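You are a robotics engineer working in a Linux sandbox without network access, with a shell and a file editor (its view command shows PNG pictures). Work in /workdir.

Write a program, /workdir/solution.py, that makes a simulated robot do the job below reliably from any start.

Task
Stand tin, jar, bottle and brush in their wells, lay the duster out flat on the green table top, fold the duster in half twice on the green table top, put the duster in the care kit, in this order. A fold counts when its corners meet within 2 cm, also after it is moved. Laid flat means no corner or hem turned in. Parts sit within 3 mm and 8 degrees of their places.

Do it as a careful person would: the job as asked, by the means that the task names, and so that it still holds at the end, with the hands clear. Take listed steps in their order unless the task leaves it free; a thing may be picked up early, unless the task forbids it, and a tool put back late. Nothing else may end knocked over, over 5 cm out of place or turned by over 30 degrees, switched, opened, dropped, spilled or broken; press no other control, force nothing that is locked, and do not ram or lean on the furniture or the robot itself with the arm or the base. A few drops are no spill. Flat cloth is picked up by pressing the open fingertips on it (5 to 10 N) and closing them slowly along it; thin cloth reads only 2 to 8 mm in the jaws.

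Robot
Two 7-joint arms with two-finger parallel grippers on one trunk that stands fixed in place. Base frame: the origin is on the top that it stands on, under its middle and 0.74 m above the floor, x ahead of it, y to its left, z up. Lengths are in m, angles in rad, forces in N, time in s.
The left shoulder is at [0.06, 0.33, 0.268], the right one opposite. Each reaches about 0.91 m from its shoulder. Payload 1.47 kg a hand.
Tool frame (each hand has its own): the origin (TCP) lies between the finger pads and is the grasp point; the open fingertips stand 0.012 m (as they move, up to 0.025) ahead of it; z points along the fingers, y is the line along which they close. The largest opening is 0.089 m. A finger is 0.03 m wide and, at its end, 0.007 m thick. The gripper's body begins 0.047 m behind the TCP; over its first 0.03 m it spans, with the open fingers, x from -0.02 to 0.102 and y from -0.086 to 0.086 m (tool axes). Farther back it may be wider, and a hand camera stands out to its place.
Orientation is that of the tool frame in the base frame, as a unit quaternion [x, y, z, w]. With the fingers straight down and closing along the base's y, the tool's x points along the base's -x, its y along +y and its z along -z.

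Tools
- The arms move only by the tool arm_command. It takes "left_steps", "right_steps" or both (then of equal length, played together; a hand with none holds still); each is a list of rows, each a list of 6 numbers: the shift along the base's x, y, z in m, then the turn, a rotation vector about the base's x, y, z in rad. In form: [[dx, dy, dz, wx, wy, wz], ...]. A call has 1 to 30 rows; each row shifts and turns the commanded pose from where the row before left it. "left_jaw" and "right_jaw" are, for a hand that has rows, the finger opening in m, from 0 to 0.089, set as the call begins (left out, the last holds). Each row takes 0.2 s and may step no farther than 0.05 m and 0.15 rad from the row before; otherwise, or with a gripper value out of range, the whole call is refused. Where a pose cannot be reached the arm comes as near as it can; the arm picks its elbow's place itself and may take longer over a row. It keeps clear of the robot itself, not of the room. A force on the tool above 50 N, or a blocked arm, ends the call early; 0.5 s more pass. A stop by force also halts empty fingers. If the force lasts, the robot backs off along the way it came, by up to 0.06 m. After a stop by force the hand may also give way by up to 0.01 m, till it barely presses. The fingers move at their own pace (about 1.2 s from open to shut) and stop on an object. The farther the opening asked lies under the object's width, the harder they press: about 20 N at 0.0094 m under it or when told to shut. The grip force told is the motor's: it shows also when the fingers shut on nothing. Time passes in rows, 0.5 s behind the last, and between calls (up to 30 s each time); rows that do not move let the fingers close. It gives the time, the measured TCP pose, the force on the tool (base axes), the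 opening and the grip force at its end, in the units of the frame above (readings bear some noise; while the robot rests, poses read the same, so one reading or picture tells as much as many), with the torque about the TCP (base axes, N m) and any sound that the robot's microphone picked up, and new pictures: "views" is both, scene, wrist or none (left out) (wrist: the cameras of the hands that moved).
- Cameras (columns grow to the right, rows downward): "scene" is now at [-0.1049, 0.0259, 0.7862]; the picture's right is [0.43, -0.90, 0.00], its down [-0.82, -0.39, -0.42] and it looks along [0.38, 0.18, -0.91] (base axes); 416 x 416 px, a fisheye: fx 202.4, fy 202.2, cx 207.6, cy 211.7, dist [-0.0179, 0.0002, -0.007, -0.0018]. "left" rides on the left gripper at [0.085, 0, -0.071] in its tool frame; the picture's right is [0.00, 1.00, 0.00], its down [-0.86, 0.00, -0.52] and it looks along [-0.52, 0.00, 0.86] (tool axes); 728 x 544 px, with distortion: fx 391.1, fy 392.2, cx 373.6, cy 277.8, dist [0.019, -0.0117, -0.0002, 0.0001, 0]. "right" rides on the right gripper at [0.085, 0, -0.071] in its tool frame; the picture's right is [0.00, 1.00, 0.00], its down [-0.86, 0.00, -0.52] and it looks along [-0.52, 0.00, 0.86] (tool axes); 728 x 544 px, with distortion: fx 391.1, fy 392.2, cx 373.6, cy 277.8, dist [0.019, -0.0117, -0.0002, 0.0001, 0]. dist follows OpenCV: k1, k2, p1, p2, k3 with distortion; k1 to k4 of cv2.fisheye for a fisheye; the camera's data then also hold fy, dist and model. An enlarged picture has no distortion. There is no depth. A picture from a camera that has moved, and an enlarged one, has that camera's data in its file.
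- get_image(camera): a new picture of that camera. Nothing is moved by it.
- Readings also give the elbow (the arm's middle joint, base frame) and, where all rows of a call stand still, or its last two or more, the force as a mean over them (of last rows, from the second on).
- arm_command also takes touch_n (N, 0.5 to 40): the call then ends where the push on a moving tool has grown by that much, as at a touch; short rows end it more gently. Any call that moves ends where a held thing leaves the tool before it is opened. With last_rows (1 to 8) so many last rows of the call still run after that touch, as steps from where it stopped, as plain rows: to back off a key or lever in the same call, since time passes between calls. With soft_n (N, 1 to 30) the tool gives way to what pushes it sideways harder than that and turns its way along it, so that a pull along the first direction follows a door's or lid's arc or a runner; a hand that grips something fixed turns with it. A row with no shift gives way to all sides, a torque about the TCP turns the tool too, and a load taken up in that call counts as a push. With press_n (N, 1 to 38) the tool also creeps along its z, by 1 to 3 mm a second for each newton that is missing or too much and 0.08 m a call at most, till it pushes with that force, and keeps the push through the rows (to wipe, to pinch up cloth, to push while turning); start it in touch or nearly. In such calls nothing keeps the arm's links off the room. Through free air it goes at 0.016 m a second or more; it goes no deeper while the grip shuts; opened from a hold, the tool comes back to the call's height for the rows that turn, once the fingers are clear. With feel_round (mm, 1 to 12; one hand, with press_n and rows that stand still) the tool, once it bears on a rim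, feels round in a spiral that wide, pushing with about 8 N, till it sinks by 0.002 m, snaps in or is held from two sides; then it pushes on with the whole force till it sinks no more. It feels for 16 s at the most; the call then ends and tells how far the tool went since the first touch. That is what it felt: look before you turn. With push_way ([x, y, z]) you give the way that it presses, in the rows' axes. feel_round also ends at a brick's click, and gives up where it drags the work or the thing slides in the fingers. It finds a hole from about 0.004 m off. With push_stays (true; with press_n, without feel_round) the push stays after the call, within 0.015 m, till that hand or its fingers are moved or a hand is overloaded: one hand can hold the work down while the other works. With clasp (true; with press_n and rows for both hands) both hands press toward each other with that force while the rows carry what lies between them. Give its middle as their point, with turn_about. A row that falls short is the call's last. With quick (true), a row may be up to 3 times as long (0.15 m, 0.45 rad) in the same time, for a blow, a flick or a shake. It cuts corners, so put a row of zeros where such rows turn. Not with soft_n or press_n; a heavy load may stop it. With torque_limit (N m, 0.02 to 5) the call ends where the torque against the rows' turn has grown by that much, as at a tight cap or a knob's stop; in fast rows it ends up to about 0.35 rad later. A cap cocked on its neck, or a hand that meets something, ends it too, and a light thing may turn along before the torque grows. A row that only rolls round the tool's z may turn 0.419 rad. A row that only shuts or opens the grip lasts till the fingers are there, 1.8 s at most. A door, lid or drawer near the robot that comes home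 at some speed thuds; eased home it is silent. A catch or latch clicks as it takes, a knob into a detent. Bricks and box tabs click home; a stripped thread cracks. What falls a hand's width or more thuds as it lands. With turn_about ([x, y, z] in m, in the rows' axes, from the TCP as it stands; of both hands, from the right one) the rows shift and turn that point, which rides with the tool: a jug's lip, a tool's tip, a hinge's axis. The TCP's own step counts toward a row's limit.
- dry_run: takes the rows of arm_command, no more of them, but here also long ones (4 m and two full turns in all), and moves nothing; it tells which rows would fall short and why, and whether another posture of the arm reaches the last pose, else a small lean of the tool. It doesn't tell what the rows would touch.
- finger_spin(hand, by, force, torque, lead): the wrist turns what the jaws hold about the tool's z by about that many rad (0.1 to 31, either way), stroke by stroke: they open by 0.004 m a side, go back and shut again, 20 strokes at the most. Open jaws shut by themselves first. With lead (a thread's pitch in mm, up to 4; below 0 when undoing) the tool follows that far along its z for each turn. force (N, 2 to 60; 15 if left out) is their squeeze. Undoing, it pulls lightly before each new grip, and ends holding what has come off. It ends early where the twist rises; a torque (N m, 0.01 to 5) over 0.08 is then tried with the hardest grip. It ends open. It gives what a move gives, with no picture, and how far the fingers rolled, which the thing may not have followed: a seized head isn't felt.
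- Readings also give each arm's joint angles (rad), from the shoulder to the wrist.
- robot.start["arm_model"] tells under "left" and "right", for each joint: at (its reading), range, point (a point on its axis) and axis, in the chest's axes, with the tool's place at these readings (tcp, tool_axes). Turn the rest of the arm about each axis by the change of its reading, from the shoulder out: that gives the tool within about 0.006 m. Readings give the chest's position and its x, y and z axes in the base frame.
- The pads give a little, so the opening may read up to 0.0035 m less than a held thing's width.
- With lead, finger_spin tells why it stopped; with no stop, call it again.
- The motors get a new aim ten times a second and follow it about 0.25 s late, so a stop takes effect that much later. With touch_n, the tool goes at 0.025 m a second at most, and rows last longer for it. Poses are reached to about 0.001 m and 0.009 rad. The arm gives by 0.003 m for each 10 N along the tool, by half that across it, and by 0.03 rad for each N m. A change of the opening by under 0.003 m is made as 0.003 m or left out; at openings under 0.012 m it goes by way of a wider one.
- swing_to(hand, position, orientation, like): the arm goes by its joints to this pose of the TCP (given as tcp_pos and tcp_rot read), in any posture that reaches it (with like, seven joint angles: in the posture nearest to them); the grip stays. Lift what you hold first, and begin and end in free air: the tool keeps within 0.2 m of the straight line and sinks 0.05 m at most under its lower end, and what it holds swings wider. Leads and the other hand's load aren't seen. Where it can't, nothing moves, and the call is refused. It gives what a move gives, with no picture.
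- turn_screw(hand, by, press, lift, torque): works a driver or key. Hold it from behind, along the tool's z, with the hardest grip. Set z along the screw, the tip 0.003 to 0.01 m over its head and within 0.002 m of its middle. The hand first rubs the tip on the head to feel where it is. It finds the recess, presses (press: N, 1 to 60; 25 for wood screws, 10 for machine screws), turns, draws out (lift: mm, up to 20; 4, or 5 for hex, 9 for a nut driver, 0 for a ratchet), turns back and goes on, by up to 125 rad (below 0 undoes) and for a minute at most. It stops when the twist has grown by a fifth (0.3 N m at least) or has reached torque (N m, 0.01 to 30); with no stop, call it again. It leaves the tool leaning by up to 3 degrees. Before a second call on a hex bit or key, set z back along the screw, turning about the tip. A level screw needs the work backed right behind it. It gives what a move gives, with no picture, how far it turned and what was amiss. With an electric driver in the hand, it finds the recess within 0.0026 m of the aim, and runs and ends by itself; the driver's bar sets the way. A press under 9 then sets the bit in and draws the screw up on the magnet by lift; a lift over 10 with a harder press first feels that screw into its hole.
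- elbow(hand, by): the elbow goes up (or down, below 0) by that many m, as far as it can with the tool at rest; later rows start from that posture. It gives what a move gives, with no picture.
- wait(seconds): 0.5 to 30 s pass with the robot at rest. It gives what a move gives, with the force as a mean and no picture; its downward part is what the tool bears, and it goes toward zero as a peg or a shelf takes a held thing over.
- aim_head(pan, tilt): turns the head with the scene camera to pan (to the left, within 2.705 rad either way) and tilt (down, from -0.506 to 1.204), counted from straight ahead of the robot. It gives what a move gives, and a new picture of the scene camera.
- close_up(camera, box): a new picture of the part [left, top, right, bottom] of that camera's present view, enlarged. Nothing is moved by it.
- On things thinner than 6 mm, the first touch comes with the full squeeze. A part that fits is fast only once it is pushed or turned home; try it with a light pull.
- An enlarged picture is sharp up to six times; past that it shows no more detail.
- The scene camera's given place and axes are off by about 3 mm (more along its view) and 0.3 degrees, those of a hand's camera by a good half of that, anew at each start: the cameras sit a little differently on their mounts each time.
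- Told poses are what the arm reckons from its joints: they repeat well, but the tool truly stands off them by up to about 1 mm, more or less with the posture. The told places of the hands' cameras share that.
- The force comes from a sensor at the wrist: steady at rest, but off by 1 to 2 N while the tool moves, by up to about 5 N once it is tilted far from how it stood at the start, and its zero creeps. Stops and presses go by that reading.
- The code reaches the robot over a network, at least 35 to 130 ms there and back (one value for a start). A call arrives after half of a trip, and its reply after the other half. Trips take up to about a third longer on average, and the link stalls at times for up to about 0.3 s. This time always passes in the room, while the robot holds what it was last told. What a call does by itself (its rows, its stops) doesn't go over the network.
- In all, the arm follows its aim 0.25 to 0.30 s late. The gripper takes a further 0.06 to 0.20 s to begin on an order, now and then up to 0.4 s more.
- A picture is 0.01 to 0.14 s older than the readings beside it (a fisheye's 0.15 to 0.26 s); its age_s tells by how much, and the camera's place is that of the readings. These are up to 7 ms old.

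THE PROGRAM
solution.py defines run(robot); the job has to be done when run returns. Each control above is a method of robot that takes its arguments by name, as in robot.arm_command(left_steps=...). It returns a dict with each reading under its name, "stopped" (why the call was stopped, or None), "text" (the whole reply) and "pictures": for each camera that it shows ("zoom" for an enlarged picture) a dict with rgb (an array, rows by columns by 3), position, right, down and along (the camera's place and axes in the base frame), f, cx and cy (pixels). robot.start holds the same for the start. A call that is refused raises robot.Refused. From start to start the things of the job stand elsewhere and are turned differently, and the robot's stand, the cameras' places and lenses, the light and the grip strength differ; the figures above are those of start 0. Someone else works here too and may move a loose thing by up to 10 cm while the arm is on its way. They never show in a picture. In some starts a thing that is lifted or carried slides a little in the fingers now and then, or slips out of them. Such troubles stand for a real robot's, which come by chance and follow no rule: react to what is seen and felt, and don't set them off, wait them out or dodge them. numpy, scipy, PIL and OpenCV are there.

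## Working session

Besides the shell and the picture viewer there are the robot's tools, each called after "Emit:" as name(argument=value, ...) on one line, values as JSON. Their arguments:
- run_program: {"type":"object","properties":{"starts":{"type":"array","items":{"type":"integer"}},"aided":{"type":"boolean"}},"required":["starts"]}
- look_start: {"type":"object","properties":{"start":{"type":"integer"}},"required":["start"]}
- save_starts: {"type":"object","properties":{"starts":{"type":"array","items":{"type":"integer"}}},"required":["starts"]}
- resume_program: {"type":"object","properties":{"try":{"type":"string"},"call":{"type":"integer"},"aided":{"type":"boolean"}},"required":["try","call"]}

Start 0 reads:
clock: 0.0
left_tcp_pos: [0.3888, 0.0442, 0.3094]
left_tcp_rot: [-0.001, 1.0, 0.0, -0.001]
left_contact_force: [0.0, 0.0, 0.0]
left_moment: [0.0, 0.0, 0.0]
left_opening: 0.0889
left_finger_force: 0.1
left_joint angles: [0.567, -0.148, 0.138, 1.967, 0.021, 1.323, -2.443]
left_elbow: [0.0632, 0.3201, 0.566]
right_tcp_pos: [0.4854, -0.3882, 0.2801]
right_tcp_rot: [-0.001, 1.0, -0.001, 0.0]
right_contact_force: [0.0, 0.0, 0.0]
right_moment: [0.0, 0.0, 0.0]
right_opening: 0.0889
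right_finger_force: 0.0
right_joint angles: [-1.04, -0.25, 0.82, 2.063, 0.188, 1.255, 2.845]
right_elbow: [0.074, -0.2781, 0.5609]
chest position: [0.0002, 0.0, 0.2679]
chest axes: [[1.0, 0.0, 0.0], [0.0, 1.0, 0.0], [0.0, 0.0, 1.0]]
head pan, tilt: [0.44, 1.133]
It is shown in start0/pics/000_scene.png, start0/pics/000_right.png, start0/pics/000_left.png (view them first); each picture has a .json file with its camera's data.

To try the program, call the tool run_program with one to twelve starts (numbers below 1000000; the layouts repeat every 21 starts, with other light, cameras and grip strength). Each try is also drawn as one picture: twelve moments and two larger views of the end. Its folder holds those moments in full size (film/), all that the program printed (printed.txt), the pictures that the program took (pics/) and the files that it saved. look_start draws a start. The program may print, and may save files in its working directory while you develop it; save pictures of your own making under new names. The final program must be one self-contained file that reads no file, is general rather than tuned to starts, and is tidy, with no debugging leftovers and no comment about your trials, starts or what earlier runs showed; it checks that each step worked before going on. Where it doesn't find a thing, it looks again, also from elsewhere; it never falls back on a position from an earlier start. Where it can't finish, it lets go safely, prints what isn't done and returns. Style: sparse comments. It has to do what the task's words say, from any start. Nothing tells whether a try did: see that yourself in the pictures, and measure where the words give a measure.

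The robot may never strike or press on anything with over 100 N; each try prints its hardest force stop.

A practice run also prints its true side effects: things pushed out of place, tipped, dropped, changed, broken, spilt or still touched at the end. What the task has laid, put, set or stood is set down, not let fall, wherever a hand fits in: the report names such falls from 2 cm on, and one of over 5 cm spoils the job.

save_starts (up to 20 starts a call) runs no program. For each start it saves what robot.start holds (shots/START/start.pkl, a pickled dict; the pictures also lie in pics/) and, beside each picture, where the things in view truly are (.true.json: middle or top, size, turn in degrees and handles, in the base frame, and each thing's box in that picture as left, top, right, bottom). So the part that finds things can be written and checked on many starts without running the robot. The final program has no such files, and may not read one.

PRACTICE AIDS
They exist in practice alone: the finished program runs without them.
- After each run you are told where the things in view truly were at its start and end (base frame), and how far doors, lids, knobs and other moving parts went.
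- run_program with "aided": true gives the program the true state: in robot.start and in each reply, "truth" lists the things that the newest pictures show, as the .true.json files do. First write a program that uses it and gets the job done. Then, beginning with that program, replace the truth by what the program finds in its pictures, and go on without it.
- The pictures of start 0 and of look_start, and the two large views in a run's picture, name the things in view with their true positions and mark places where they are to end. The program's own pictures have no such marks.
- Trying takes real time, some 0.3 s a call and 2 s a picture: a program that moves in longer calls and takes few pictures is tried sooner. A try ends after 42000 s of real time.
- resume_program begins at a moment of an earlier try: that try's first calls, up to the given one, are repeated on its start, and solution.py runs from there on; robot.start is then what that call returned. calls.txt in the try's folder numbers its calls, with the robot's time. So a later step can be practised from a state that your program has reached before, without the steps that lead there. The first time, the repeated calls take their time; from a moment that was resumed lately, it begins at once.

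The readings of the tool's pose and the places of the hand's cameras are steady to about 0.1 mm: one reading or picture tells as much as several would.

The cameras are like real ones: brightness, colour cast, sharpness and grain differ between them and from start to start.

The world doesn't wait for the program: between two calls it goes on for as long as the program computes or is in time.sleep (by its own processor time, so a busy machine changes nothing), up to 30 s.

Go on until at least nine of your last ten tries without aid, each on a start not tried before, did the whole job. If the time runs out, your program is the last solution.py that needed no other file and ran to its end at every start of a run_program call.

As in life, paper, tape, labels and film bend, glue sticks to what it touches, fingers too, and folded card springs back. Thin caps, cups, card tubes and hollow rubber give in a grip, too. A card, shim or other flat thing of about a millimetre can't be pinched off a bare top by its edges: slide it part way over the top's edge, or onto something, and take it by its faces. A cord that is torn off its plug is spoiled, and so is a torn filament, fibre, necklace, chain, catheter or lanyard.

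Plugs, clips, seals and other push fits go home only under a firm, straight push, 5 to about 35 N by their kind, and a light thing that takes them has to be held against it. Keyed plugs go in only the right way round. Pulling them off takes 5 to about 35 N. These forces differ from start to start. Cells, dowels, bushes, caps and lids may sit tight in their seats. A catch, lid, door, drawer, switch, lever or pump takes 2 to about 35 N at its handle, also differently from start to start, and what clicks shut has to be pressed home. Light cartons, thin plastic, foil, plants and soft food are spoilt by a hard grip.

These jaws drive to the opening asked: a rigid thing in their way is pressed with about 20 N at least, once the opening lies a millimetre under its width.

```bash
cd /workdir; ls -laR . | head -50; cat start0/pics/*.json; nproc; free -g; python3 -c "import cv2, numpy, scipy; print(cv2.__version__, numpy.__version__, scipy.__version__)"; pip list 2>/dev/null
```

```text
.:
total 16
drwxr-xr-x  4 agent agent 4096 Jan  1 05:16 .
drwxr-xr-x 22 root  root  4096 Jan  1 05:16 ..
drwxr-xr-x  2 agent agent 4096 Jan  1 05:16 pics
drwxr-xr-x  3 agent agent 4096 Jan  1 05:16 start0

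./pics:
total 8
drwxr-xr-x 2 agent agent 4096 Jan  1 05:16 .
drwxr-xr-x 4 agent agent 4096 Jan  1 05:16 ..

./start0:
total 12
drwxr-xr-x 3 agent agent 4096 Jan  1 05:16 .
drwxr-xr-x 4 agent agent 4096 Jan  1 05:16 ..
drwxr-xr-x 2 agent agent 4096 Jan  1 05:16 pics

./start0/pics:
total 1248
drwxr-xr-x 2 agent agent   4096 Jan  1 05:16 .
drwxr-xr-x 3 agent agent   4096 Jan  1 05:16 ..
-rw-r--r-- 1 agent agent    275 Jan  1  1970 000_left.json
-rw-r--r-- 1 agent agent 435651 Jan  1  1970 000_left.png
-rw-r--r-- 1 agent agent    273 Jan  1  1970 000_right.json
-rw-r--r-- 1 agent agent 530544 Jan  1  1970 000_right.png
-rw-r--r-- 1 agent agent    275 Jan  1  1970 000_scene.json
-rw-r--r-- 1 agent agent 286170 Jan  1  1970 000_scene.png
{"position": [0.3035, 0.0432, 0.3803], "right": [-0.0006, 1.0, -0.0006], "down": [0.8567, 0.0009, 0.5159], "along": [0.5159, -0.0002, -0.8567], "f": 391.1, "cx": 373.6, "cy": 277.8, "fy": 392.2, "dist": [0.019, -0.0117, -0.0002, 0.0001, 0], "model": "radial", "age_s": 0.034}{"position": [0.4, -0.3878, 0.3513], "right": [-0.0011, 1.0, -0.0025], "down": [0.8558, 0.0021, 0.5173], "along": [0.5173, -0.0015, -0.8558], "f": 391.1, "cx": 373.6, "cy": 277.8, "fy": 392.2, "dist": [0.019, -0.0117, -0.0002, 0.0001, 0], "model": "radial", "age_s": 0.026}{"position": [-0.1049, 0.0259, 0.7862], "right": [0.4256, -0.9049, 0.0], "down": [-0.8194, -0.3853, -0.4244], "along": [0.384, 0.1806, -0.9055], "f": 202.4, "cx": 207.6, "cy": 211.7, "fy": 202.2, "dist": [-0.0179, 0.0002, -0.007, -0.0018], "model": "fisheye", "age_s": 0.254}2
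               total        used        free      shared  buff/cache   available
Mem:               3           0           3           0           0           3
Swap:              0           0           0
4.12.0 2.3.5 1.16.1
```

View /workdir/start0/pics/000_scene.png

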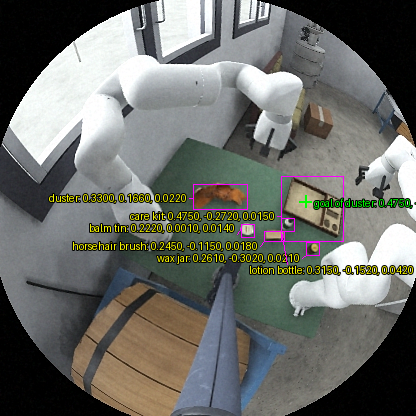

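View /workdir/start0/pics/000_right.png

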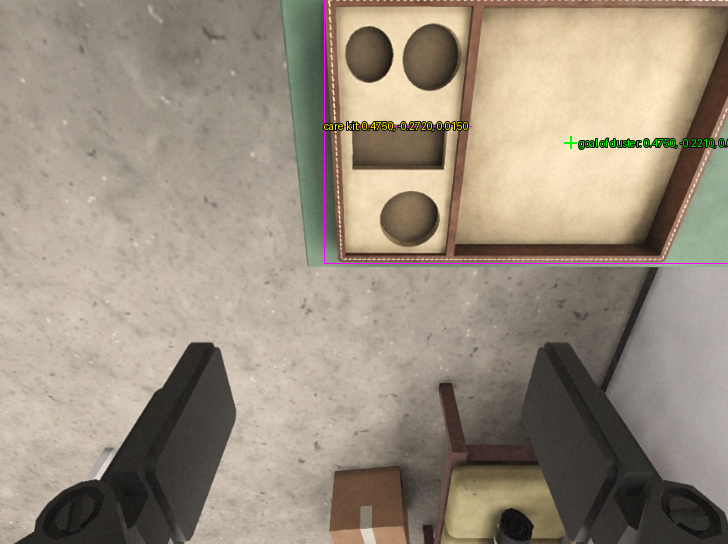

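View /workdir/start0/pics/000_left.png

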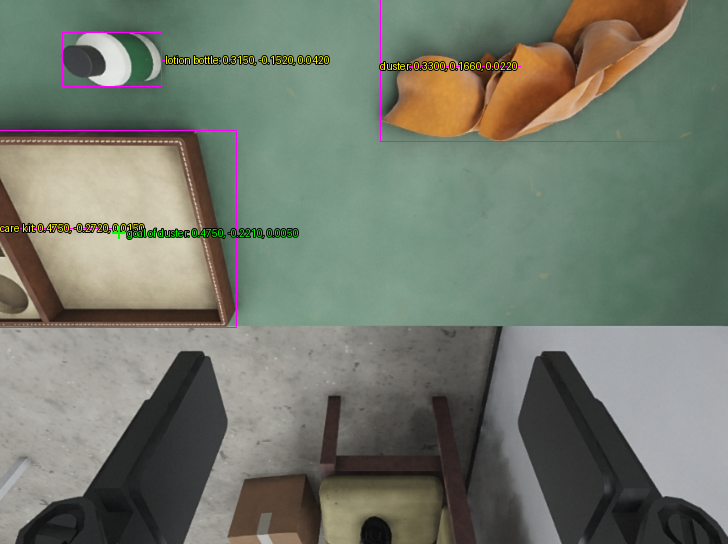

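Emit:
save_starts(starts=[0,1,2,3,4,5,6,7,8,9,10,11,12,13,14,15,16,17,18,19])

```text
shots/0: start.pkl, pics/000_scene.true.json, pics/000_right.true.json, pics/000_left.true.json
shots/1: start.pkl, pics/000_scene.true.json, pics/000_right.true.json, pics/000_left.true.json
shots/2: start.pkl, pics/000_scene.true.json, pics/000_right.true.json, pics/000_left.true.json
shots/3: start.pkl, pics/000_scene.true.json, pics/000_right.true.json, pics/000_left.true.json
shots/4: start.pkl, pics/000_scene.true.json, pics/000_right.true.json, pics/000_left.true.json
shots/5: start.pkl, pics/000_scene.true.json, pics/000_right.true.json, pics/000_left.true.json
shots/6: start.pkl, pics/000_scene.true.json, pics/000_right.true.json, pics/000_left.true.json
shots/7: start.pkl, pics/000_scene.true.json, pics/000_right.true.json, pics/000_left.true.json
shots/8: start.pkl, pics/000_scene.true.json, pics/000_right.true.json, pics/000_left.true.json
shots/9: start.pkl, pics/000_scene.true.json, pics/000_right.true.json, pics/000_left.true.json
shots/10: start.pkl, pics/000_scene.true.json, pics/000_right.true.json, pics/000_left.true.json
shots/11: start.pkl, pics/000_scene.true.json, pics/000_right.true.json, pics/000_left.true.json
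shots/12: start.pkl, pics/000_scene.true.json, pics/000_right.true.json, pics/000_left.true.json
shots/13: start.pkl, pics/000_scene.true.json, pics/000_right.true.json, pics/000_left.true.json
shots/14: start.pkl, pics/000_scene.true.json, pics/000_right.true.json, pics/000_left.true.json
shots/15: start.pkl, pics/000_scene.true.json, pics/000_right.true.json, pics/000_left.true.json
shots/16: start.pkl, pics/000_scene.true.json, pics/000_right.true.json, pics/000_left.true.json
shots/17: start.pkl, pics/000_scene.true.json, pics/000_right.true.json, pics/000_left.true.json
shots/18: start.pkl, pics/000_scene.true.json, pics/000_right.true.json, pics/000_left.true.json
shots/19: start.pkl, pics/000_scene.true.json, pics/000_right.true.json, pics/000_left.true.json
```

Emit:
save_starts(starts=[20,21,22,23,42,43])

```text
shots/20: start.pkl, pics/000_scene.true.json, pics/000_right.true.json, pics/000_left.true.json
shots/21: start.pkl, pics/000_scene.true.json, pics/000_right.true.json, pics/000_left.true.json
shots/22: start.pkl, pics/000_scene.true.json, pics/000_right.true.json, pics/000_left.true.json
shots/23: start.pkl, pics/000_scene.true.json, pics/000_right.true.json, pics/000_left.true.json
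shots/42: start.pkl, pics/000_scene.true.json, pics/000_right.true.json, pics/000_left.true.json
shots/43: start.pkl, pics/000_scene.true.json, pics/000_right.true.json, pics/000_left.true.json
```

```bash
cd /workdir; ls shots/0 shots/0/pics; cat shots/0/pics/000_scene.true.json; echo; cat shots/0/pics/000_right.true.json; echo; python3 -c "
import pickle
d=pickle.load(open('shots/0/start.pkl','rb'))
for k,v in d.items():
    if k=='pictures':
        for c,p in v.items(): print(c,{a:(b if a!='rgb' else b.shape) for a,b in p.items()})
    else: print(k,repr(v))
"
```

```text
shots/0:
pics
start.pkl

shots/0/pics:
000_left.json
000_left.png
000_left.true.json
000_right.json
000_right.png
000_right.true.json
000_scene.json
000_scene.png
000_scene.true.json
{"time_s": 0.0, "things": [{"name": "care kit", "centre": [0.475, -0.272, 0.015], "size": [0.305, 0.204, 0.03], "yaw": 90.0, "tilt": 0, "foot_top_z": [0.0, 0.03], "box": [281, 176, 343, 241]}, {"name": "horsehair brush", "centre": [0.245, -0.115, 0.018], "size": [0.034, 0.075, 0.036], "yaw": 24.0, "tilt": 0, "foot_top_z": [0.0, 0.036], "box": [264, 231, 284, 241]}, {"name": "balm tin", "centre": [0.222, 0.001, 0.014], "size": [0.052, 0.052, 0.028], "yaw": -157.0, "tilt": 0, "foot_top_z": [0.0, 0.028], "box": [241, 224, 254, 237]}, {"name": "wax jar", "centre": [0.261, -0.302, 0.021], "size": [0.041, 0.041, 0.042], "yaw": -78.0, "tilt": 0, "foot_top_z": [0.0, 0.042], "box": [306, 242, 319, 255]}, {"name": "lotion bottle", "centre": [0.315, -0.152, 0.042], "size": [0.034, 0.034, 0.084], "yaw": -2.0, "tilt": 0, "foot_top_z": [0.0, 0.084], "box": [281, 218, 294, 231]}, {"name": "duster", "centre": [0.33, 0.166, 0.022], "corners": [[0.292, 0.268, 0.031], [0.224, 0.227, 0.001], [0.363, 0.05, 0.003], [0.375, 0.092, 0.001]],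 "top_z": 0.087, "own_corners": [[0.363, 0.05, 0.003], [0.333, 0.152, 0.001], [0.224, 0.227, 0.001], [0.368, 0.131, 0.039]], "lies_open": 0.19, "box": [193, 184, 247, 209]}, {"name": "green table top", "top": [0.25, 0.012, 0.0], "size": [0.68, 0.925], "yaw": 0.0}, {"name": "care kit", "top": [0.475, -0.221, 0.005], "size": [0.186, 0.186], "yaw": 90.0}]}
{"time_s": 0.0, "things": [{"name": "care kit", "centre": [0.475, -0.272, 0.015], "size": [0.305, 0.204, 0.03], "yaw": 90.0, "tilt": 0, "foot_top_z": [0.0, 0.03], "box": [324, -5, 752, 263]}, {"name": "horsehair brush", "centre": [0.245, -0.115, 0.018], "size": [0.034, 0.075, 0.036], "yaw": 24.0, "tilt": 0, "foot_top_z": [0.0, 0.036]}, {"name": "balm tin", "centre": [0.222, 0.001, 0.014], "size": [0.052, 0.052, 0.028], "yaw": -157.0, "tilt": 0, "foot_top_z": [0.0, 0.028]}, {"name": "wax jar", "centre": [0.261, -0.302, 0.021], "size": [0.041, 0.041, 0.042], "yaw": -78.0, "tilt": 0, "foot_top_z": [0.0, 0.042]}, {"name": "lotion bottle", "centre": [0.315, -0.152, 0.042], "size": [0.034, 0.034, 0.084], "yaw": -2.0, "tilt": 0, "foot_top_z": [0.0, 0.084]}, {"name": "duster", "centre": [0.33, 0.166, 0.022], "corners": [[0.292, 0.268, 0.031], [0.224, 0.227, 0.001], [0.363, 0.05, 0.003], [0.375, 0.092, 0.001]], "top_z": 0.087, "own_corners": [[0.363, 0.05, 0.003], [0.333, 0.152, 0.001], [0.224, 0.227, 0.001], [0.368, 0.131, 0.039]], "lies_open": 0.19}, {"name": "green table top", "top": [0.25, 0.012, 0.0], "size": [0.68, 0.925], "yaw": 0.0}, {"name": "care kit", "top": [0.475, -0.221, 0.005], "size": [0.186, 0.186], "yaw": 90.0}]}
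stopped None
text 'clock: 0.0\nleft_tcp_pos: [0.3888, 0.0442, 0.3094]\nleft_tcp_rot: [-0.001, 1.0, 0.0, -0.001]\nleft_contact_force: [0.0, 0.0, 0.0]\nleft_moment: [0.0, 0.0, 0.0]\nleft_opening: 0.0889\nleft_finger_force: 0.1\nleft_joint angles: [0.567, -0.148, 0.138, 1.967, 0.021, 1.323, -2.443]\nleft_elbow: [0.0632, 0.3201, 0.566]\nright_tcp_pos: [0.4854, -0.3882, 0.2801]\nright_tcp_rot: [-0.001, 1.0, -0.001, 0.0]\nright_contact_force: [0.0, 0.0, 0.0]\nright_moment: [0.0, 0.0, 0.0]\nright_opening: 0.0889\nright_finger_force: 0.0\nright_joint angles: [-1.04, -0.25, 0.82, 2.063, 0.188, 1.255, 2.845]\nright_elbow: [0.074, -0.2781, 0.5609]\nchest position: [0.0002, 0.0, 0.2679]\nchest axes: [[1.0, 0.0, 0.0], [0.0, 1.0, 0.0], [0.0, 0.0, 1.0]]\nhead pan, tilt: [0.44, 1.133]'
clock 0.0
left_tcp_pos [0.3888, 0.0442, 0.3094]
left_tcp_rot [-0.001, 1.0, 0.0, -0.001]
left_contact_force [0.0, 0.0, 0.0]
left_moment [0.0, 0.0, 0.0]
left_opening 0.0889
left_finger_force 0.1
left_joint angles [0.567, -0.148, 0.138, 1.967, 0.021, 1.323, -2.443]
left_elbow [0.0632, 0.3201, 0.566]
right_tcp_pos [0.4854, -0.3882, 0.2801]
right_tcp_rot [-0.001, 1.0, -0.001, 0.0]
right_contact_force [0.0, 0.0, 0.0]
right_moment [0.0, 0.0, 0.0]
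right_opening 0.0889
right_finger_force 0.0
right_joint angles [-1.04, -0.25, 0.82, 2.063, 0.188, 1.255, 2.845]
right_elbow [0.074, -0.2781, 0.5609]
chest position [0.0002, 0.0, 0.2679]
chest axes [[1.0, 0.0, 0.0], [0.0, 1.0, 0.0], [0.0, 0.0, 1.0]]
head pan, tilt [0.44, 1.133]
scene {'position': array([-0.1049,  0.0259,  0.7862]), 'right': array([ 0.4256, -0.9049,  0.    ]), 'down': array([-0.8194, -0.3853, -0.4244]), 'along': array([ 0.384 ,  0.1806, -0.9055]), 'f': 202.4, 'cx': 207.6, 'cy': 211.7, 'fy': 202.2, 'dist': array([-0.0179,  0.0002, -0.007 , -0.0018]), 'model': 'fisheye', 'age_s': 0.254, 'rgb': (416, 416, 3)}
right {'position': array([ 0.4   , -0.3878,  0.3513]), 'right': array([-0.0011,  1.    , -0.0025]), 'down': array([0.8558, 0.0021, 0.5173]), 'along': array([ 0.5173, -0.0015, -0.8558]), 'f': 391.1, 'cx': 373.6, 'cy': 277.8, 'fy': 392.2, 'dist': array([ 0.019 , -0.0117, -0.0002,  0.0001,  0.    ]), 'model': 'radial', 'age_s': 0.026, 'rgb': (544, 728, 3)}
left {'position': array([0.3035, 0.0432, 0.3803]), 'right': array([-6.e-04,  1.e+00, -6.e-04]), 'down': array([0.8567, 0.0009, 0.5159]), 'along': array([ 5.159e-01, -2.000e-04, -8.567e-01]), 'f': 391.1, 'cx': 373.6, 'cy': 277.8, 'fy': 392.2, 'dist': array([ 0.019 , -0.0117, -0.0002,  0.0001,  0.    ]), 'model': 'radial', 'age_s': 0.034, 'rgb': (544, 728, 3)}
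arm_model {'left': {'at': [0.56706, -0.14888, 0.13718, 1.96681, 0.02129, 1.32348, -2.44294], 'range': [[-3.05433, 3.05433], [-2.02458, 2.05949], [-3.05433, 3.05433], [-0.05236, 3.15905], [-3.05433, 3.05433], [-1.65806, 3.10669], [-3.05433, 3.05433]], 'point': [[0.06, 0.33, 0.0], [0.06, 0.33, 0.0], [0.0233, 0.3533, 0.2898], [0.0629, 0.3197, 0.2975], [0.3308, 0.0929, 0.2884], [0.3308, 0.0929, 0.2884], [0.389, 0.0441, 0.1913]], 'axis': [[0.0, 0.0, -1.0], [0.5372, 0.8435, 0.0], [0.1251, -0.0797, -0.9889], [0.6462, 0.7629, 0.0203], [-0.7428, 0.6227, 0.2459], [0.6424, 0.7664, -0.0004], [0.0011, -0.0004, 1.0]], 'slides': [False, False, False, False, False, False, False], 'tcp': [0.3888, 0.0442, 0.0415], 'tool_axes': [[-1.0, -0.0011, 0.0011], [-0.0011, 1.0, 0.0004], [-0.0011, 0.0004, -1.0]]}, 'right': {'at': [-1.04091, -0.24888, 0.821, 2.06298, 0.18919, 1.25472, 2.84541], 'range': [[-3.05433, 3.05433], [-2.02458, 2.05949], [-3.05433, 3.05433], [-0.05236, 3.15905], [-3.05433, 3.05433], [-1.65806, 3.10669], [-3.05433, 3.05433]], 'point': [[0.06, -0.33, 0.0], [0.06, -0.33, 0.0], [0.0235, -0.2677, 0.284], [0.0742, -0.2782, 0.2928], [0.4126, -0.3658, 0.259], [0.4126, -0.3658, 0.259], [0.4854, -0.388, 0.1621]], 'axis': [[0.0, 0.0, 1.0], [0.8629, 0.5055, 0.0], [-0.1245, 0.2125, 0.9692], [0.2295, 0.9565, -0.1802], [0.9096, -0.2767, -0.31], [0.2906, 0.9569, -0.0014], [0.0005, -0.0017, -1.0]], 'slides': [False, False, False, False, False, False, False], 'tcp': [0.4854, -0.3883, 0.0123], 'tool_axes': [[-1.0, -0.0014, -0.0005], [-0.0014, 1.0, -0.0017], [0.0005, -0.0017, -1.0]]}}
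```

```bash
cd /workdir; python3 -c "
import json,pickle
for s in list(range(24))+[42,43]:
    t=json.load(open(f'shots/{s}/pics/000_scene.true.json'))['things']
    d=pickle.load(open(f'shots/{s}/start.pkl','rb'))
    print('---',s,d['left_tcp_pos'],d['right_tcp_pos'],d['head pan, tilt'],d['chest position'], d['pictures']['scene']['position'])
    for x in t:
        print('   ',x['name'],x.get('centre',x.get('top')),x.get('size'),x.get('yaw'),x.get('tilt',''),x.get('top_z',''),x.get('lies_open',''), x.get('own_corners',''))
"
```

```text
--- 0 [0.3888, 0.0442, 0.3094] [0.4854, -0.3882, 0.2801] [0.44, 1.133] [0.0002, 0.0, 0.2679] [-0.1049  0.0259  0.7862]
    care kit [0.475, -0.272, 0.015] [0.305, 0.204, 0.03] 90.0 0   
    horsehair brush [0.245, -0.115, 0.018] [0.034, 0.075, 0.036] 24.0 0   
    balm tin [0.222, 0.001, 0.014] [0.052, 0.052, 0.028] -157.0 0   
    wax jar [0.261, -0.302, 0.021] [0.041, 0.041, 0.042] -78.0 0   
    lotion bottle [0.315, -0.152, 0.042] [0.034, 0.034, 0.084] -2.0 0   
    duster [0.33, 0.166, 0.022] None None  0.087 0.19 [[0.363, 0.05, 0.003], [0.333, 0.152, 0.001], [0.224, 0.227, 0.001], [0.368, 0.131, 0.039]]
    green table top [0.25, 0.012, 0.0] [0.68, 0.925] 0.0    
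    care kit [0.475, -0.221, 0.005] [0.186, 0.186] 90.0    
--- 1 [0.3789, 0.0982, 0.3037] [0.395, -0.2413, 0.2978] [-0.237, 0.981] [0.0001, 0.0, 0.268] [-0.0911 -0.0167  0.7962]
    care kit [0.402, -0.195, 0.015] [0.305, 0.204, 0.03] 93.0 0   
    horsehair brush [0.241, -0.336, 0.018] [0.034, 0.075, 0.036] 10.0 0   
    balm tin [0.185, -0.089, 0.014] [0.052, 0.052, 0.028] 56.0 0   
    wax jar [0.176, -0.27, 0.021] [0.041, 0.041, 0.042] 160.0 0   
    lotion bottle [0.192, -0.184, 0.042] [0.034, 0.034, 0.084] -40.0 0   
    duster [0.291, 0.143, 0.018] None None  0.05 0.19 [[0.34, 0.034, 0.001], [0.328, 0.132, 0.005], [0.19, 0.223, 0.001], [0.312, 0.133, 0.045]]
    green table top [0.2, 0.062, 0.0] [0.68, 0.925] 0.0    
    care kit [0.399, -0.145, 0.005] [0.186, 0.186] 93.0    
--- 2 [0.4629, 0.0012, 0.2803] [0.3771, -0.2683, 0.3128] [-0.148, 1.012] [0.0001, 0.0, 0.2681] [-0.0918 -0.0102  0.794 ]
    care kit [0.446, -0.211, 0.015] [0.305, 0.204, 0.03] 89.0 0   
    horsehair brush [0.196, -0.072, 0.018] [0.034, 0.075, 0.036] -155.0 0   
    balm tin [0.058, -0.196, 0.014] [0.052, 0.052, 0.028] 173.0 0   
    wax jar [0.232, -0.367, 0.021] [0.041, 0.041, 0.042] 79.0 0   
    lotion bottle [0.296, -0.381, 0.042] [0.034, 0.034, 0.084] 95.0 0   
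    duster [0.375, 0.19, 0.02] None None  0.065 0.2 [[0.407, 0.06, 0.001], [0.388, 0.19, 0.001], [0.276, 0.295, 0.001], [0.43, 0.174, 0.021]]
    green table top [0.25, 0.012, 0.0] [0.68, 0.925] 0.0    
    care kit [0.447, -0.161, 0.005] [0.186, 0.186] 89.0    
--- 3 [0.3874, 0.0585, 0.3171] [0.4628, -0.4179, 0.2575] [-0.374, 1.201] [0.0001, -0.0001, 0.2681] [-0.1079 -0.0203  0.7821]
    care kit [0.478, -0.285, 0.015] [0.305, 0.204, 0.03] 89.0 0   
    horsehair brush [0.211, -0.127, 0.018] [0.034, 0.075, 0.036] -79.0 0   
    balm tin [0.377, -0.03, 0.014] [0.052, 0.052, 0.028] -121.0 0   
    lotion bottle [0.291, -0.199, 0.042] [0.034, 0.034, 0.084] 61.0 0   
    duster [0.306, 0.143, 0.02] None None  0.065 0.19 [[0.325, 0.021, 0.005], [0.303, 0.137, 0.001], [0.211, 0.233, 0.001], [0.363, 0.126, 0.019]]
    green table top [0.25, 0.012, 0.0] [0.68, 0.925] 0.0    
    care kit [0.479, -0.235, 0.005] [0.186, 0.186] 89.0    
--- 4 [0.3769, 0.1065, 0.3205] [0.2856, -0.6611, 0.2995] [0.372, 0.965] [0.0, -0.0, 0.2681] [-0.0931  0.0261  0.7973]
    care kit [0.46, -0.238, 0.015] [0.305, 0.204, 0.03] 89.0 0   
    horsehair brush [0.238, -0.107, 0.018] [0.034, 0.075, 0.036] 162.0 0   
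    balm tin [0.263, -0.349, 0.014] [0.052, 0.052, 0.028] -115.0 0   
    wax jar [0.166, -0.18, 0.021] [0.041, 0.041, 0.042] 34.0 0   
    lotion bottle [0.327, 0.007, 0.042] [0.034, 0.034, 0.084] 154.0 0   
    duster [0.32, 0.21, 0.016] None None  0.05 0.25 [[0.358, 0.094, 0.001], [0.325, 0.194, 0.001], [0.223, 0.299, 0.001], [0.392, 0.233, 0.001]]
    green table top [0.25, 0.012, 0.0] [0.68, 0.925] 0.0    
    care kit [0.461, -0.188, 0.005] [0.186, 0.186] 89.0    
--- 5 [0.4439, 0.1307, 0.2852] [0.4239, -0.186, 0.2494] [0.442, 1.201] [0.0001, -0.0001, 0.268] [-0.1094  0.0239  0.7822]
    care kit [0.451, -0.152, 0.015] [0.305, 0.204, 0.03] 96.0 0   
    horsehair brush [0.203, -0.195, 0.018] [0.034, 0.075, 0.036] -158.0 0   
    balm tin [0.214, 0.024, 0.014] [0.052, 0.052, 0.028] 112.0 0   
    wax jar [0.287, -0.357, 0.021] [0.041, 0.041, 0.042] 123.0 0   
    lotion bottle [0.178, -0.054, 0.042] [0.034, 0.034, 0.084] 41.0 0   
    duster [0.343, 0.28, 0.02] None None  0.063 0.19 [[0.384, 0.165, 0.001], [0.379, 0.273, 0.003], [0.252, 0.386, 0.001], [0.374, 0.253, 0.051]]
    green table top [0.25, 0.062, 0.0] [0.68, 0.925] 0.0    
    care kit [0.446, -0.101, 0.005] [0.186, 0.186] 96.0    
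--- 6 [0.3855, 0.0697, 0.3235] [0.2536, -0.6802, 0.3285] [0.372, 0.967] [0.0, -0.0, 0.268] [-0.0931  0.026   0.7971]
    care kit [0.456, -0.225, 0.015] [0.305, 0.204, 0.03] 89.0 0   
    horsehair brush [0.184, -0.28, 0.018] [0.034, 0.075, 0.036] 67.0 0   
    balm tin [0.246, -0.132, 0.014] [0.052, 0.052, 0.028] -161.0 0   
    wax jar [0.295, -0.269, 0.021] [0.041, 0.041, 0.042] 119.0 0   
    lotion bottle [0.254, -0.371, 0.042] [0.034, 0.034, 0.084] 13.0 0   
    duster [0.367, 0.181, 0.023] None None  0.081 0.18 [[0.392, 0.05, 0.013], [0.418, 0.18, 0.001], [0.263, 0.256, 0.001], [0.412, 0.156, 0.023]]
    green table top [0.25, 0.012, 0.0] [0.68, 0.925] 0.0    
    care kit [0.457, -0.174, 0.005] [0.186, 0.186] 89.0    
--- 7 [0.4612, 0.0308, 0.3023] [0.4411, -0.3621, 0.2891] [0.445, 1.201] [-0.0001, -0.0, 0.268] [-0.1095  0.024   0.7822]
    care kit [0.455, -0.215, 0.015] [0.305, 0.204, 0.03] -99.0 0   
    horsehair brush [0.191, -0.169, 0.018] [0.034, 0.075, 0.036] 9.0 0   
    balm tin [0.25, -0.307, 0.014] [0.052, 0.052, 0.028] -55.0 0   
    wax jar [0.326, -0.424, 0.021] [0.041, 0.041, 0.042] 68.0 0   
    lotion bottle [0.281, -0.176, 0.042] [0.034, 0.034, 0.084] 54.0 0   
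    duster [0.354, 0.2, 0.016] None None  0.057 0.28 [[0.398, 0.084, 0.002], [0.412, 0.186, 0.003], [0.272, 0.303, 0.001], [0.31, 0.17, 0.001]]
    green table top [0.25, 0.012, 0.0] [0.68, 0.925] 0.0    
    care kit [0.447, -0.265, 0.005] [0.186, 0.186] -99.0    
--- 8 [0.4465, 0.1229, 0.2674] [0.3582, -0.158, 0.3355] [0.361, 1.201] [-0.0, -0.0002, 0.2679] [-0.1077  0.0198  0.7822]
    care kit [0.401, -0.145, 0.015] [0.305, 0.204, 0.03] 92.0 0   
    horsehair brush [0.06, -0.122, 0.018] [0.034, 0.075, 0.036] -6.0 0   
    balm tin [0.199, -0.009, 0.014] [0.052, 0.052, 0.028] -31.0 0   
    wax jar [0.256, -0.354, 0.021] [0.041, 0.041, 0.042] 6.0 0   
    lotion bottle [0.183, -0.138, 0.042] [0.034, 0.034, 0.084] 7.0 0   
    duster [0.3, 0.184, 0.02] None None  0.069 0.2 [[0.373, 0.084, 0.003], [0.319, 0.184, 0.001], [0.181, 0.221, 0.001], [0.344, 0.189, 0.048]]
    green table top [0.2, 0.062, 0.0] [0.68, 0.925] 0.0    
    care kit [0.4, -0.095, 0.005] [0.186, 0.186] 92.0    
--- 9 [0.519, 0.0057, 0.2462] [0.4061, -0.3699, 0.3296] [-0.234, 1.066] [-0.0, -0.0, 0.2681] [-0.0964 -0.0152  0.7904]
    care kit [0.459, -0.22, 0.015] [0.305, 0.204, 0.03] 85.0 0   
    horsehair brush [0.244, -0.139, 0.018] [0.034, 0.075, 0.036] 141.0 0   
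    balm tin [0.231, -0.262, 0.014] [0.052, 0.052, 0.028] -51.0 0   
    lotion bottle [0.12, -0.235, 0.042] [0.034, 0.034, 0.084] 163.0 0   
    duster [0.337, 0.186, 0.02] None None  0.078 0.18 [[0.361, 0.076, 0.002], [0.349, 0.174, 0.001], [0.234, 0.254, 0.001], [0.389, 0.157, 0.019]]
    green table top [0.25, 0.012, 0.0] [0.68, 0.925] 0.0    
    care kit [0.463, -0.17, 0.005] [0.186, 0.186] 85.0    
--- 10 [0.3861, 0.0613, 0.3367] [0.4751, -0.4081, 0.3122] [0.244, 1.152] [-0.0, 0.0, 0.2679] [-0.1023  0.0143  0.7849]
    care kit [0.435, -0.262, 0.015] [0.305, 0.204, 0.03] -98.0 0   
    horsehair brush [0.262, -0.056, 0.018] [0.034, 0.075, 0.036] 95.0 0   
    balm tin [0.201, -0.126, 0.014] [0.052, 0.052, 0.028] 65.0 0   
    lotion bottle [0.267, -0.301, 0.042] [0.034, 0.034, 0.084] 67.0 0   
    duster [0.384, 0.204, 0.017] None None  0.053 0.22 [[0.424, 0.095, 0.001], [0.395, 0.187, 0.001], [0.291, 0.303, 0.001], [0.439, 0.219, 0.002]]
    green table top [0.25, 0.012, 0.0] [0.68, 0.925] 0.0    
    care kit [0.428, -0.312, 0.005] [0.186, 0.186] -98.0    
--- 11 [0.3861, 0.0679, 0.3432] [0.4656, -0.3649, 0.2451] [-0.079, 1.147] [0.0002, -0.0, 0.2679] [-0.1003 -0.0047  0.7853]
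    care kit [0.453, -0.262, 0.015] [0.305, 0.204, 0.03] 88.0 0   
    horsehair brush [0.287, -0.169, 0.018] [0.034, 0.075, 0.036] 155.0 0   
    balm tin [0.217, -0.003, 0.014] [0.052, 0.052, 0.028] 52.0 0   
    wax jar [0.186, -0.334, 0.021] [0.041, 0.041, 0.042] 124.0 0   
    lotion bottle [0.297, -0.285, 0.042] [0.034, 0.034, 0.084] 103.0 0   
    duster [0.421, 0.185, 0.017] None None  0.058 0.21 [[0.437, 0.061, 0.001], [0.437, 0.17, 0.001], [0.337, 0.288, 0.001], [0.436, 0.178, 0.044]]
    green table top [0.25, 0.012, 0.0] [0.68, 0.925] 0.0    
    care kit [0.455, -0.211, 0.005] [0.186, 0.186] 88.0    
--- 12 [0.3825, 0.0835, 0.2936] [0.3803, -0.2632, 0.3486] [0.131, 1.201] [0.0, 0.0, 0.2681] [-0.1045  0.0073  0.7822]
    care kit [0.468, -0.172, 0.015] [0.305, 0.204, 0.03] 94.0 0   
    horsehair brush [0.261, -0.095, 0.018] [0.034, 0.075, 0.036] 71.0 0   
    balm tin [0.3, -0.279, 0.014] [0.052, 0.052, 0.028] -51.0 0   
    wax jar [0.187, -0.272, 0.021] [0.041, 0.041, 0.042] 11.0 0   
    lotion bottle [0.178, -0.173, 0.042] [0.034, 0.034, 0.084] -151.0 0   
    duster [0.333, 0.225, 0.018] None None  0.052 0.27 [[0.403, 0.132, 0.001], [0.329, 0.204, 0.001], [0.205, 0.277, 0.001], [0.397, 0.263, 0.004]]
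    green table top [0.25, 0.012, 0.0] [0.68, 0.925] 0.0    
    care kit [0.464, -0.121, 0.005] [0.186, 0.186] 94.0    
--- 13 [0.4515, 0.1012, 0.2776] [0.4522, -0.3361, 0.2694] [-0.003, 0.955] [-0.0001, 0.0, 0.2681] [-8.76e-02 -2.00e-04  7.98e-01]
    care kit [0.456, -0.263, 0.015] [0.305, 0.204, 0.03] 93.0 0   
    horsehair brush [0.165, -0.086, 0.018] [0.034, 0.075, 0.036] 117.0 0   
    balm tin [0.27, -0.079, 0.014] [0.052, 0.052, 0.028] -59.0 0   
    wax jar [0.279, -0.286, 0.021] [0.041, 0.041, 0.042] -133.0 0   
    lotion bottle [0.084, -0.22, 0.042] [0.034, 0.034, 0.084] -50.0 0   
    duster [0.314, 0.17, 0.018] None None  0.061 0.2 [[0.331, 0.046, 0.001], [0.356, 0.149, 0.001], [0.231, 0.278, 0.001], [0.355, 0.153, 0.052]]
    green table top [0.25, 0.012, 0.0] [0.68, 0.925] 0.0    
    care kit [0.454, -0.212, 0.005] [0.186, 0.186] 93.0    
--- 14 [0.4573, 0.0734, 0.2607] [0.3853, -0.2568, 0.3504] [0.428, 1.15] [-0.0001, 0.0, 0.2682] [-0.1057  0.0247  0.7851]
    care kit [0.435, -0.212, 0.015] [0.305, 0.204, 0.03] 91.0 0   
    horsehair brush [0.19, -0.388, 0.018] [0.034, 0.075, 0.036] -165.0 0   
    balm tin [0.16, -0.226, 0.014] [0.052, 0.052, 0.028] -104.0 0   
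    wax jar [0.247, -0.213, 0.021] [0.041, 0.041, 0.042] -155.0 0   
    lotion bottle [0.183, -0.063, 0.042] [0.034, 0.034, 0.084] 6.0 0   
    duster [0.306, 0.128, 0.019] None None  0.065 0.2 [[0.357, 0.024, 0.001], [0.313, 0.124, 0.001], [0.197, 0.202, 0.001], [0.363, 0.125, 0.011]]
    green table top [0.25, 0.012, 0.0] [0.68, 0.925] 0.0    
    care kit [0.433, -0.161, 0.005] [0.186, 0.186] 91.0    
--- 15 [0.3692, 0.1304, 0.3144] [0.3935, -0.2432, 0.3388] [0.288, 1.199] [-0.0, 0.0, 0.268] [-0.1063  0.0159  0.7822]
    care kit [0.455, -0.209, 0.015] [0.305, 0.204, 0.03] 94.0 0   
    horsehair brush [0.102, -0.126, 0.018] [0.034, 0.075, 0.036] 158.0 0   
    balm tin [0.241, -0.061, 0.014] [0.052, 0.052, 0.028] 33.0 0   
    wax jar [0.287, -0.323, 0.021] [0.041, 0.041, 0.042] 18.0 0   
    lotion bottle [0.32, 0.023, 0.042] [0.034, 0.034, 0.084] 74.0 0   
    duster [0.377, 0.273, 0.019] None None  0.063 0.2 [[0.44, 0.18, 0.001], [0.4, 0.276, 0.001], [0.257, 0.327, 0.001], [0.434, 0.281, 0.014]]
    green table top [0.25, 0.062, 0.0] [0.68, 0.925] 0.0    
    care kit [0.451, -0.159, 0.005] [0.186, 0.186] 94.0    
--- 16 [0.4509, 0.105, 0.2656] [0.3854, -0.2566, 0.35] [-0.304, 1.019] [0.0001, -0.0, 0.268] [-0.0948 -0.0205  0.7934]
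    care kit [0.451, -0.192, 0.015] [0.305, 0.204, 0.03] 84.0 0   
    horsehair brush [0.165, -0.037, 0.018] [0.034, 0.075, 0.036] 119.0 0   
    balm tin [0.278, -0.083, 0.014] [0.052, 0.052, 0.028] 81.0 0   
    wax jar [0.24, -0.405, 0.021] [0.041, 0.041, 0.042] -126.0 0   
    lotion bottle [0.278, -0.332, 0.042] [0.034, 0.034, 0.084] -31.0 0   
    duster [0.397, 0.154, 0.02] None None  0.06 0.21 [[0.402, 0.036, 0.005], [0.391, 0.132, 0.001], [0.311, 0.21, 0.005], [0.424, 0.094, 0.047]]
    green table top [0.25, 0.012, 0.0] [0.68, 0.925] 0.0    
    care kit [0.457, -0.142, 0.005] [0.186, 0.186] 84.0    
--- 17 [0.3808, 0.0916, 0.3335] [0.3861, -0.2545, 0.3441] [0.209, 1.009] [-0.0001, 0.0, 0.268] [-0.0923  0.0144  0.7942]
    care kit [0.416, -0.205, 0.015] [0.305, 0.204, 0.03] 92.0 0   
    horsehair brush [0.056, -0.107, 0.018] [0.034, 0.075, 0.036] 77.0 0   
    balm tin [0.203, -0.079, 0.014] [0.052, 0.052, 0.028] 105.0 0   
    wax jar [0.242, -0.354, 0.021] [0.041, 0.041, 0.042] -44.0 0   
    lotion bottle [0.248, -0.211, 0.042] [0.034, 0.034, 0.084] -70.0 0   
    duster [0.313, 0.234, 0.021] None None  0.056 0.18 [[0.342, 0.13, 0.001], [0.343, 0.225, 0.001], [0.241, 0.312, 0.001], [0.347, 0.207, 0.04]]
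    green table top [0.2, 0.062, 0.0] [0.68, 0.925] 0.0    
    care kit [0.415, -0.155, 0.005] [0.186, 0.186] 92.0    
--- 18 [0.4424, 0.1369, 0.2826] [0.3914, -0.2469, 0.2858] [0.232, 1.201] [0.0001, 0.0001, 0.2679] [-0.1055  0.0128  0.7821]
    care kit [0.469, -0.193, 0.015] [0.305, 0.204, 0.03] 93.0 0   
    horsehair brush [0.145, -0.204, 0.018] [0.034, 0.075, 0.036] 128.0 0   
    balm tin [0.3, 0.002, 0.014] [0.052, 0.052, 0.028] -175.0 0   
    wax jar [0.29, -0.12, 0.021] [0.041, 0.041, 0.042] 0.0 0   
    lotion bottle [0.232, -0.288, 0.042] [0.034, 0.034, 0.084] 171.0 0   
    duster [0.361, 0.215, 0.019] None None  0.055 0.2 [[0.406, 0.109, 0.001], [0.37, 0.203, 0.001], [0.263, 0.298, 0.001], [0.387, 0.195, 0.035]]
    green table top [0.25, 0.012, 0.0] [0.68, 0.925] 0.0    
    care kit [0.466, -0.142, 0.005] [0.186, 0.186] 93.0    
--- 19 [0.3838, 0.0787, 0.3254] [0.4056, -0.2232, 0.3196] [-0.054, 0.981] [-0.0001, -0.0001, 0.2682] [-0.0893 -0.0038  0.7961]
    care kit [0.36, -0.107, 0.015] [0.305, 0.204, 0.03] 89.0 0   
    horsehair brush [0.258, -0.338, 0.018] [0.034, 0.075, 0.036] -15.0 0   
    balm tin [0.168, -0.026, 0.014] [0.052, 0.052, 0.028] -109.0 0   
    wax jar [0.357, -0.313, 0.021] [0.041, 0.041, 0.042] 19.0 0   
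    lotion bottle [0.049, -0.231, 0.042] [0.034, 0.034, 0.084] 32.0 0   
    duster [0.296, 0.181, 0.02] None None  0.071 0.21 [[0.314, 0.057, 0.003], [0.33, 0.171, 0.001], [0.196, 0.26, 0.001], [0.356, 0.162, 0.026]]
    green table top [0.2, 0.062, 0.0] [0.68, 0.925] 0.0    
    care kit [0.361, -0.056, 0.005] [0.186, 0.186] 89.0    
--- 20 [0.4623, 0.0184, 0.3175] [0.3459, -0.3072, 0.333] [0.216, 1.005] [0.0001, 0.0, 0.2678] [-0.0923  0.0149  0.7944]
    care kit [0.439, -0.25, 0.015] [0.305, 0.204, 0.03] 90.0 0   
    horsehair brush [0.227, -0.175, 0.018] [0.034, 0.075, 0.036] 78.0 0   
    balm tin [0.085, -0.199, 0.014] [0.052, 0.052, 0.028] 5.0 0   
    wax jar [0.181, -0.094, 0.021] [0.041, 0.041, 0.042] -176.0 0   
    lotion bottle [0.257, -0.353, 0.042] [0.034, 0.034, 0.084] -114.0 0   
    duster [0.387, 0.139, 0.017] None None  0.058 0.25 [[0.413, 0.011, 0.009], [0.415, 0.134, 0.001], [0.278, 0.179, 0.001], [0.46, 0.147, 0.001]]
    green table top [0.25, 0.012, 0.0] [0.68, 0.925] 0.0    
    care kit [0.439, -0.2, 0.005] [0.186, 0.186] 90.0    
--- 21 [0.3783, 0.1004, 0.3147] [0.459, -0.2796, 0.2444] [-0.354, 1.201] [-0.0001, -0.0001, 0.268] [-0.1075 -0.0194  0.7821]
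    care kit [0.475, -0.272, 0.015] [0.305, 0.204, 0.03] 90.0 0   
    horsehair brush [0.245, -0.115, 0.018] [0.034, 0.075, 0.036] 24.0 0   
    balm tin [0.222, 0.001, 0.014] [0.052, 0.052, 0.028] -157.0 0   
    wax jar [0.261, -0.302, 0.021] [0.041, 0.041, 0.042] -78.0 0   
    lotion bottle [0.315, -0.152, 0.042] [0.034, 0.034, 0.084] -2.0 0   
    duster [0.33, 0.166, 0.022] None None  0.087 0.19 [[0.363, 0.05, 0.003], [0.333, 0.152, 0.001], [0.224, 0.227, 0.001], [0.368, 0.131, 0.039]]
    green table top [0.25, 0.012, 0.0] [0.68, 0.925] 0.0    
    care kit [0.475, -0.221, 0.005] [0.186, 0.186] 90.0    
--- 22 [0.3896, 0.0403, 0.2945] [0.4857, -0.3572, 0.2761] [0.457, 1.201] [-0.0001, 0.0001, 0.2678] [-0.1098  0.0247  0.7822]
    care kit [0.402, -0.195, 0.015] [0.305, 0.204, 0.03] 93.0 0   
    horsehair brush [0.241, -0.336, 0.018] [0.034, 0.075, 0.036] 10.0 0   
    balm tin [0.185, -0.089, 0.014] [0.052, 0.052, 0.028] 56.0 0   
    wax jar [0.176, -0.27, 0.021] [0.041, 0.041, 0.042] 160.0 0   
    lotion bottle [0.192, -0.184, 0.042] [0.034, 0.034, 0.084] -40.0 0   
    duster [0.291, 0.143, 0.018] None None  0.05 0.19 [[0.34, 0.034, 0.001], [0.328, 0.132, 0.005], [0.19, 0.223, 0.001], [0.312, 0.133, 0.045]]
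    green table top [0.2, 0.062, 0.0] [0.68, 0.925] 0.0    
    care kit [0.399, -0.145, 0.005] [0.186, 0.186] 93.0    
--- 23 [0.4626, 0.0195, 0.3262] [0.4534, -0.3892, 0.2406] [0.188, 1.042] [0.0, -0.0, 0.268] [-0.0942  0.0125  0.7919]
    care kit [0.446, -0.211, 0.015] [0.305, 0.204, 0.03] 89.0 0   
    horsehair brush [0.196, -0.072, 0.018] [0.034, 0.075, 0.036] -155.0 0   
    balm tin [0.058, -0.196, 0.014] [0.052, 0.052, 0.028] 173.0 0   
    lotion bottle [0.296, -0.381, 0.042] [0.034, 0.034, 0.084] 95.0 0   
    duster [0.375, 0.19, 0.02] None None  0.065 0.2 [[0.407, 0.06, 0.001], [0.388, 0.19, 0.001], [0.276, 0.295, 0.001], [0.43, 0.174, 0.021]]
    green table top [0.25, 0.012, 0.0] [0.68, 0.925] 0.0    
    care kit [0.447, -0.161, 0.005] [0.186, 0.186] 89.0    
--- 42 [0.3892, 0.0368, 0.3046] [0.4085, -0.3439, 0.2759] [0.159, 1.201] [0.0003, -0.0002, 0.268] [-0.1048  0.0088  0.7822]
    care kit [0.475, -0.272, 0.015] [0.305, 0.204, 0.03] 90.0 0   
    horsehair brush [0.245, -0.115, 0.018] [0.034, 0.075, 0.036] 24.0 0   
    balm tin [0.222, 0.001, 0.014] [0.052, 0.052, 0.028] -157.0 0   
    wax jar [0.261, -0.302, 0.021] [0.041, 0.041, 0.042] -78.0 0   
    lotion bottle [0.315, -0.152, 0.042] [0.034, 0.034, 0.084] -2.0 0   
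    duster [0.33, 0.166, 0.022] None None  0.087 0.19 [[0.363, 0.05, 0.003], [0.333, 0.152, 0.001], [0.224, 0.227, 0.001], [0.368, 0.131, 0.039]]
    green table top [0.25, 0.012, 0.0] [0.68, 0.925] 0.0    
    care kit [0.475, -0.221, 0.005] [0.186, 0.186] 90.0    
--- 43 [0.3869, 0.0602, 0.3301] [0.3375, -0.1982, 0.3433] [-0.147, 0.951] [0.0, 0.0, 0.2679] [-0.0882 -0.0106  0.7982]
    care kit [0.402, -0.195, 0.015] [0.305, 0.204, 0.03] 93.0 0   
    horsehair brush [0.241, -0.336, 0.018] [0.034, 0.075, 0.036] 10.0 0   
    balm tin [0.185, -0.089, 0.014] [0.052, 0.052, 0.028] 56.0 0   
    wax jar [0.176, -0.27, 0.021] [0.041, 0.041, 0.042] 160.0 0   
    lotion bottle [0.192, -0.184, 0.042] [0.034, 0.034, 0.084] -40.0 0   
    duster [0.291, 0.143, 0.018] None None  0.05 0.19 [[0.34, 0.034, 0.001], [0.328, 0.132, 0.005], [0.19, 0.223, 0.001], [0.312, 0.133, 0.045]]
    green table top [0.2, 0.062, 0.0] [0.68, 0.925] 0.0    
    care kit [0.399, -0.145, 0.005] [0.186, 0.186] 93.0    
```

```bash
cd /workdir; mkdir -p viz; python3 -c "
import cv2,numpy as np
ims=[cv2.imread(f'shots/{s}/pics/000_scene.png') for s in range(21)]
for k in range(2):
    sub=ims[k*12:(k+1)*12]
    while len(sub)<12: sub.append(np.zeros_like(ims[0]))
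    cv2.imwrite(f'viz/scenes{k}.png',np.vstack([np.hstack(sub[i*4:i*4+4]) for i in range(3)]))
"
```

```text
(no output)
```

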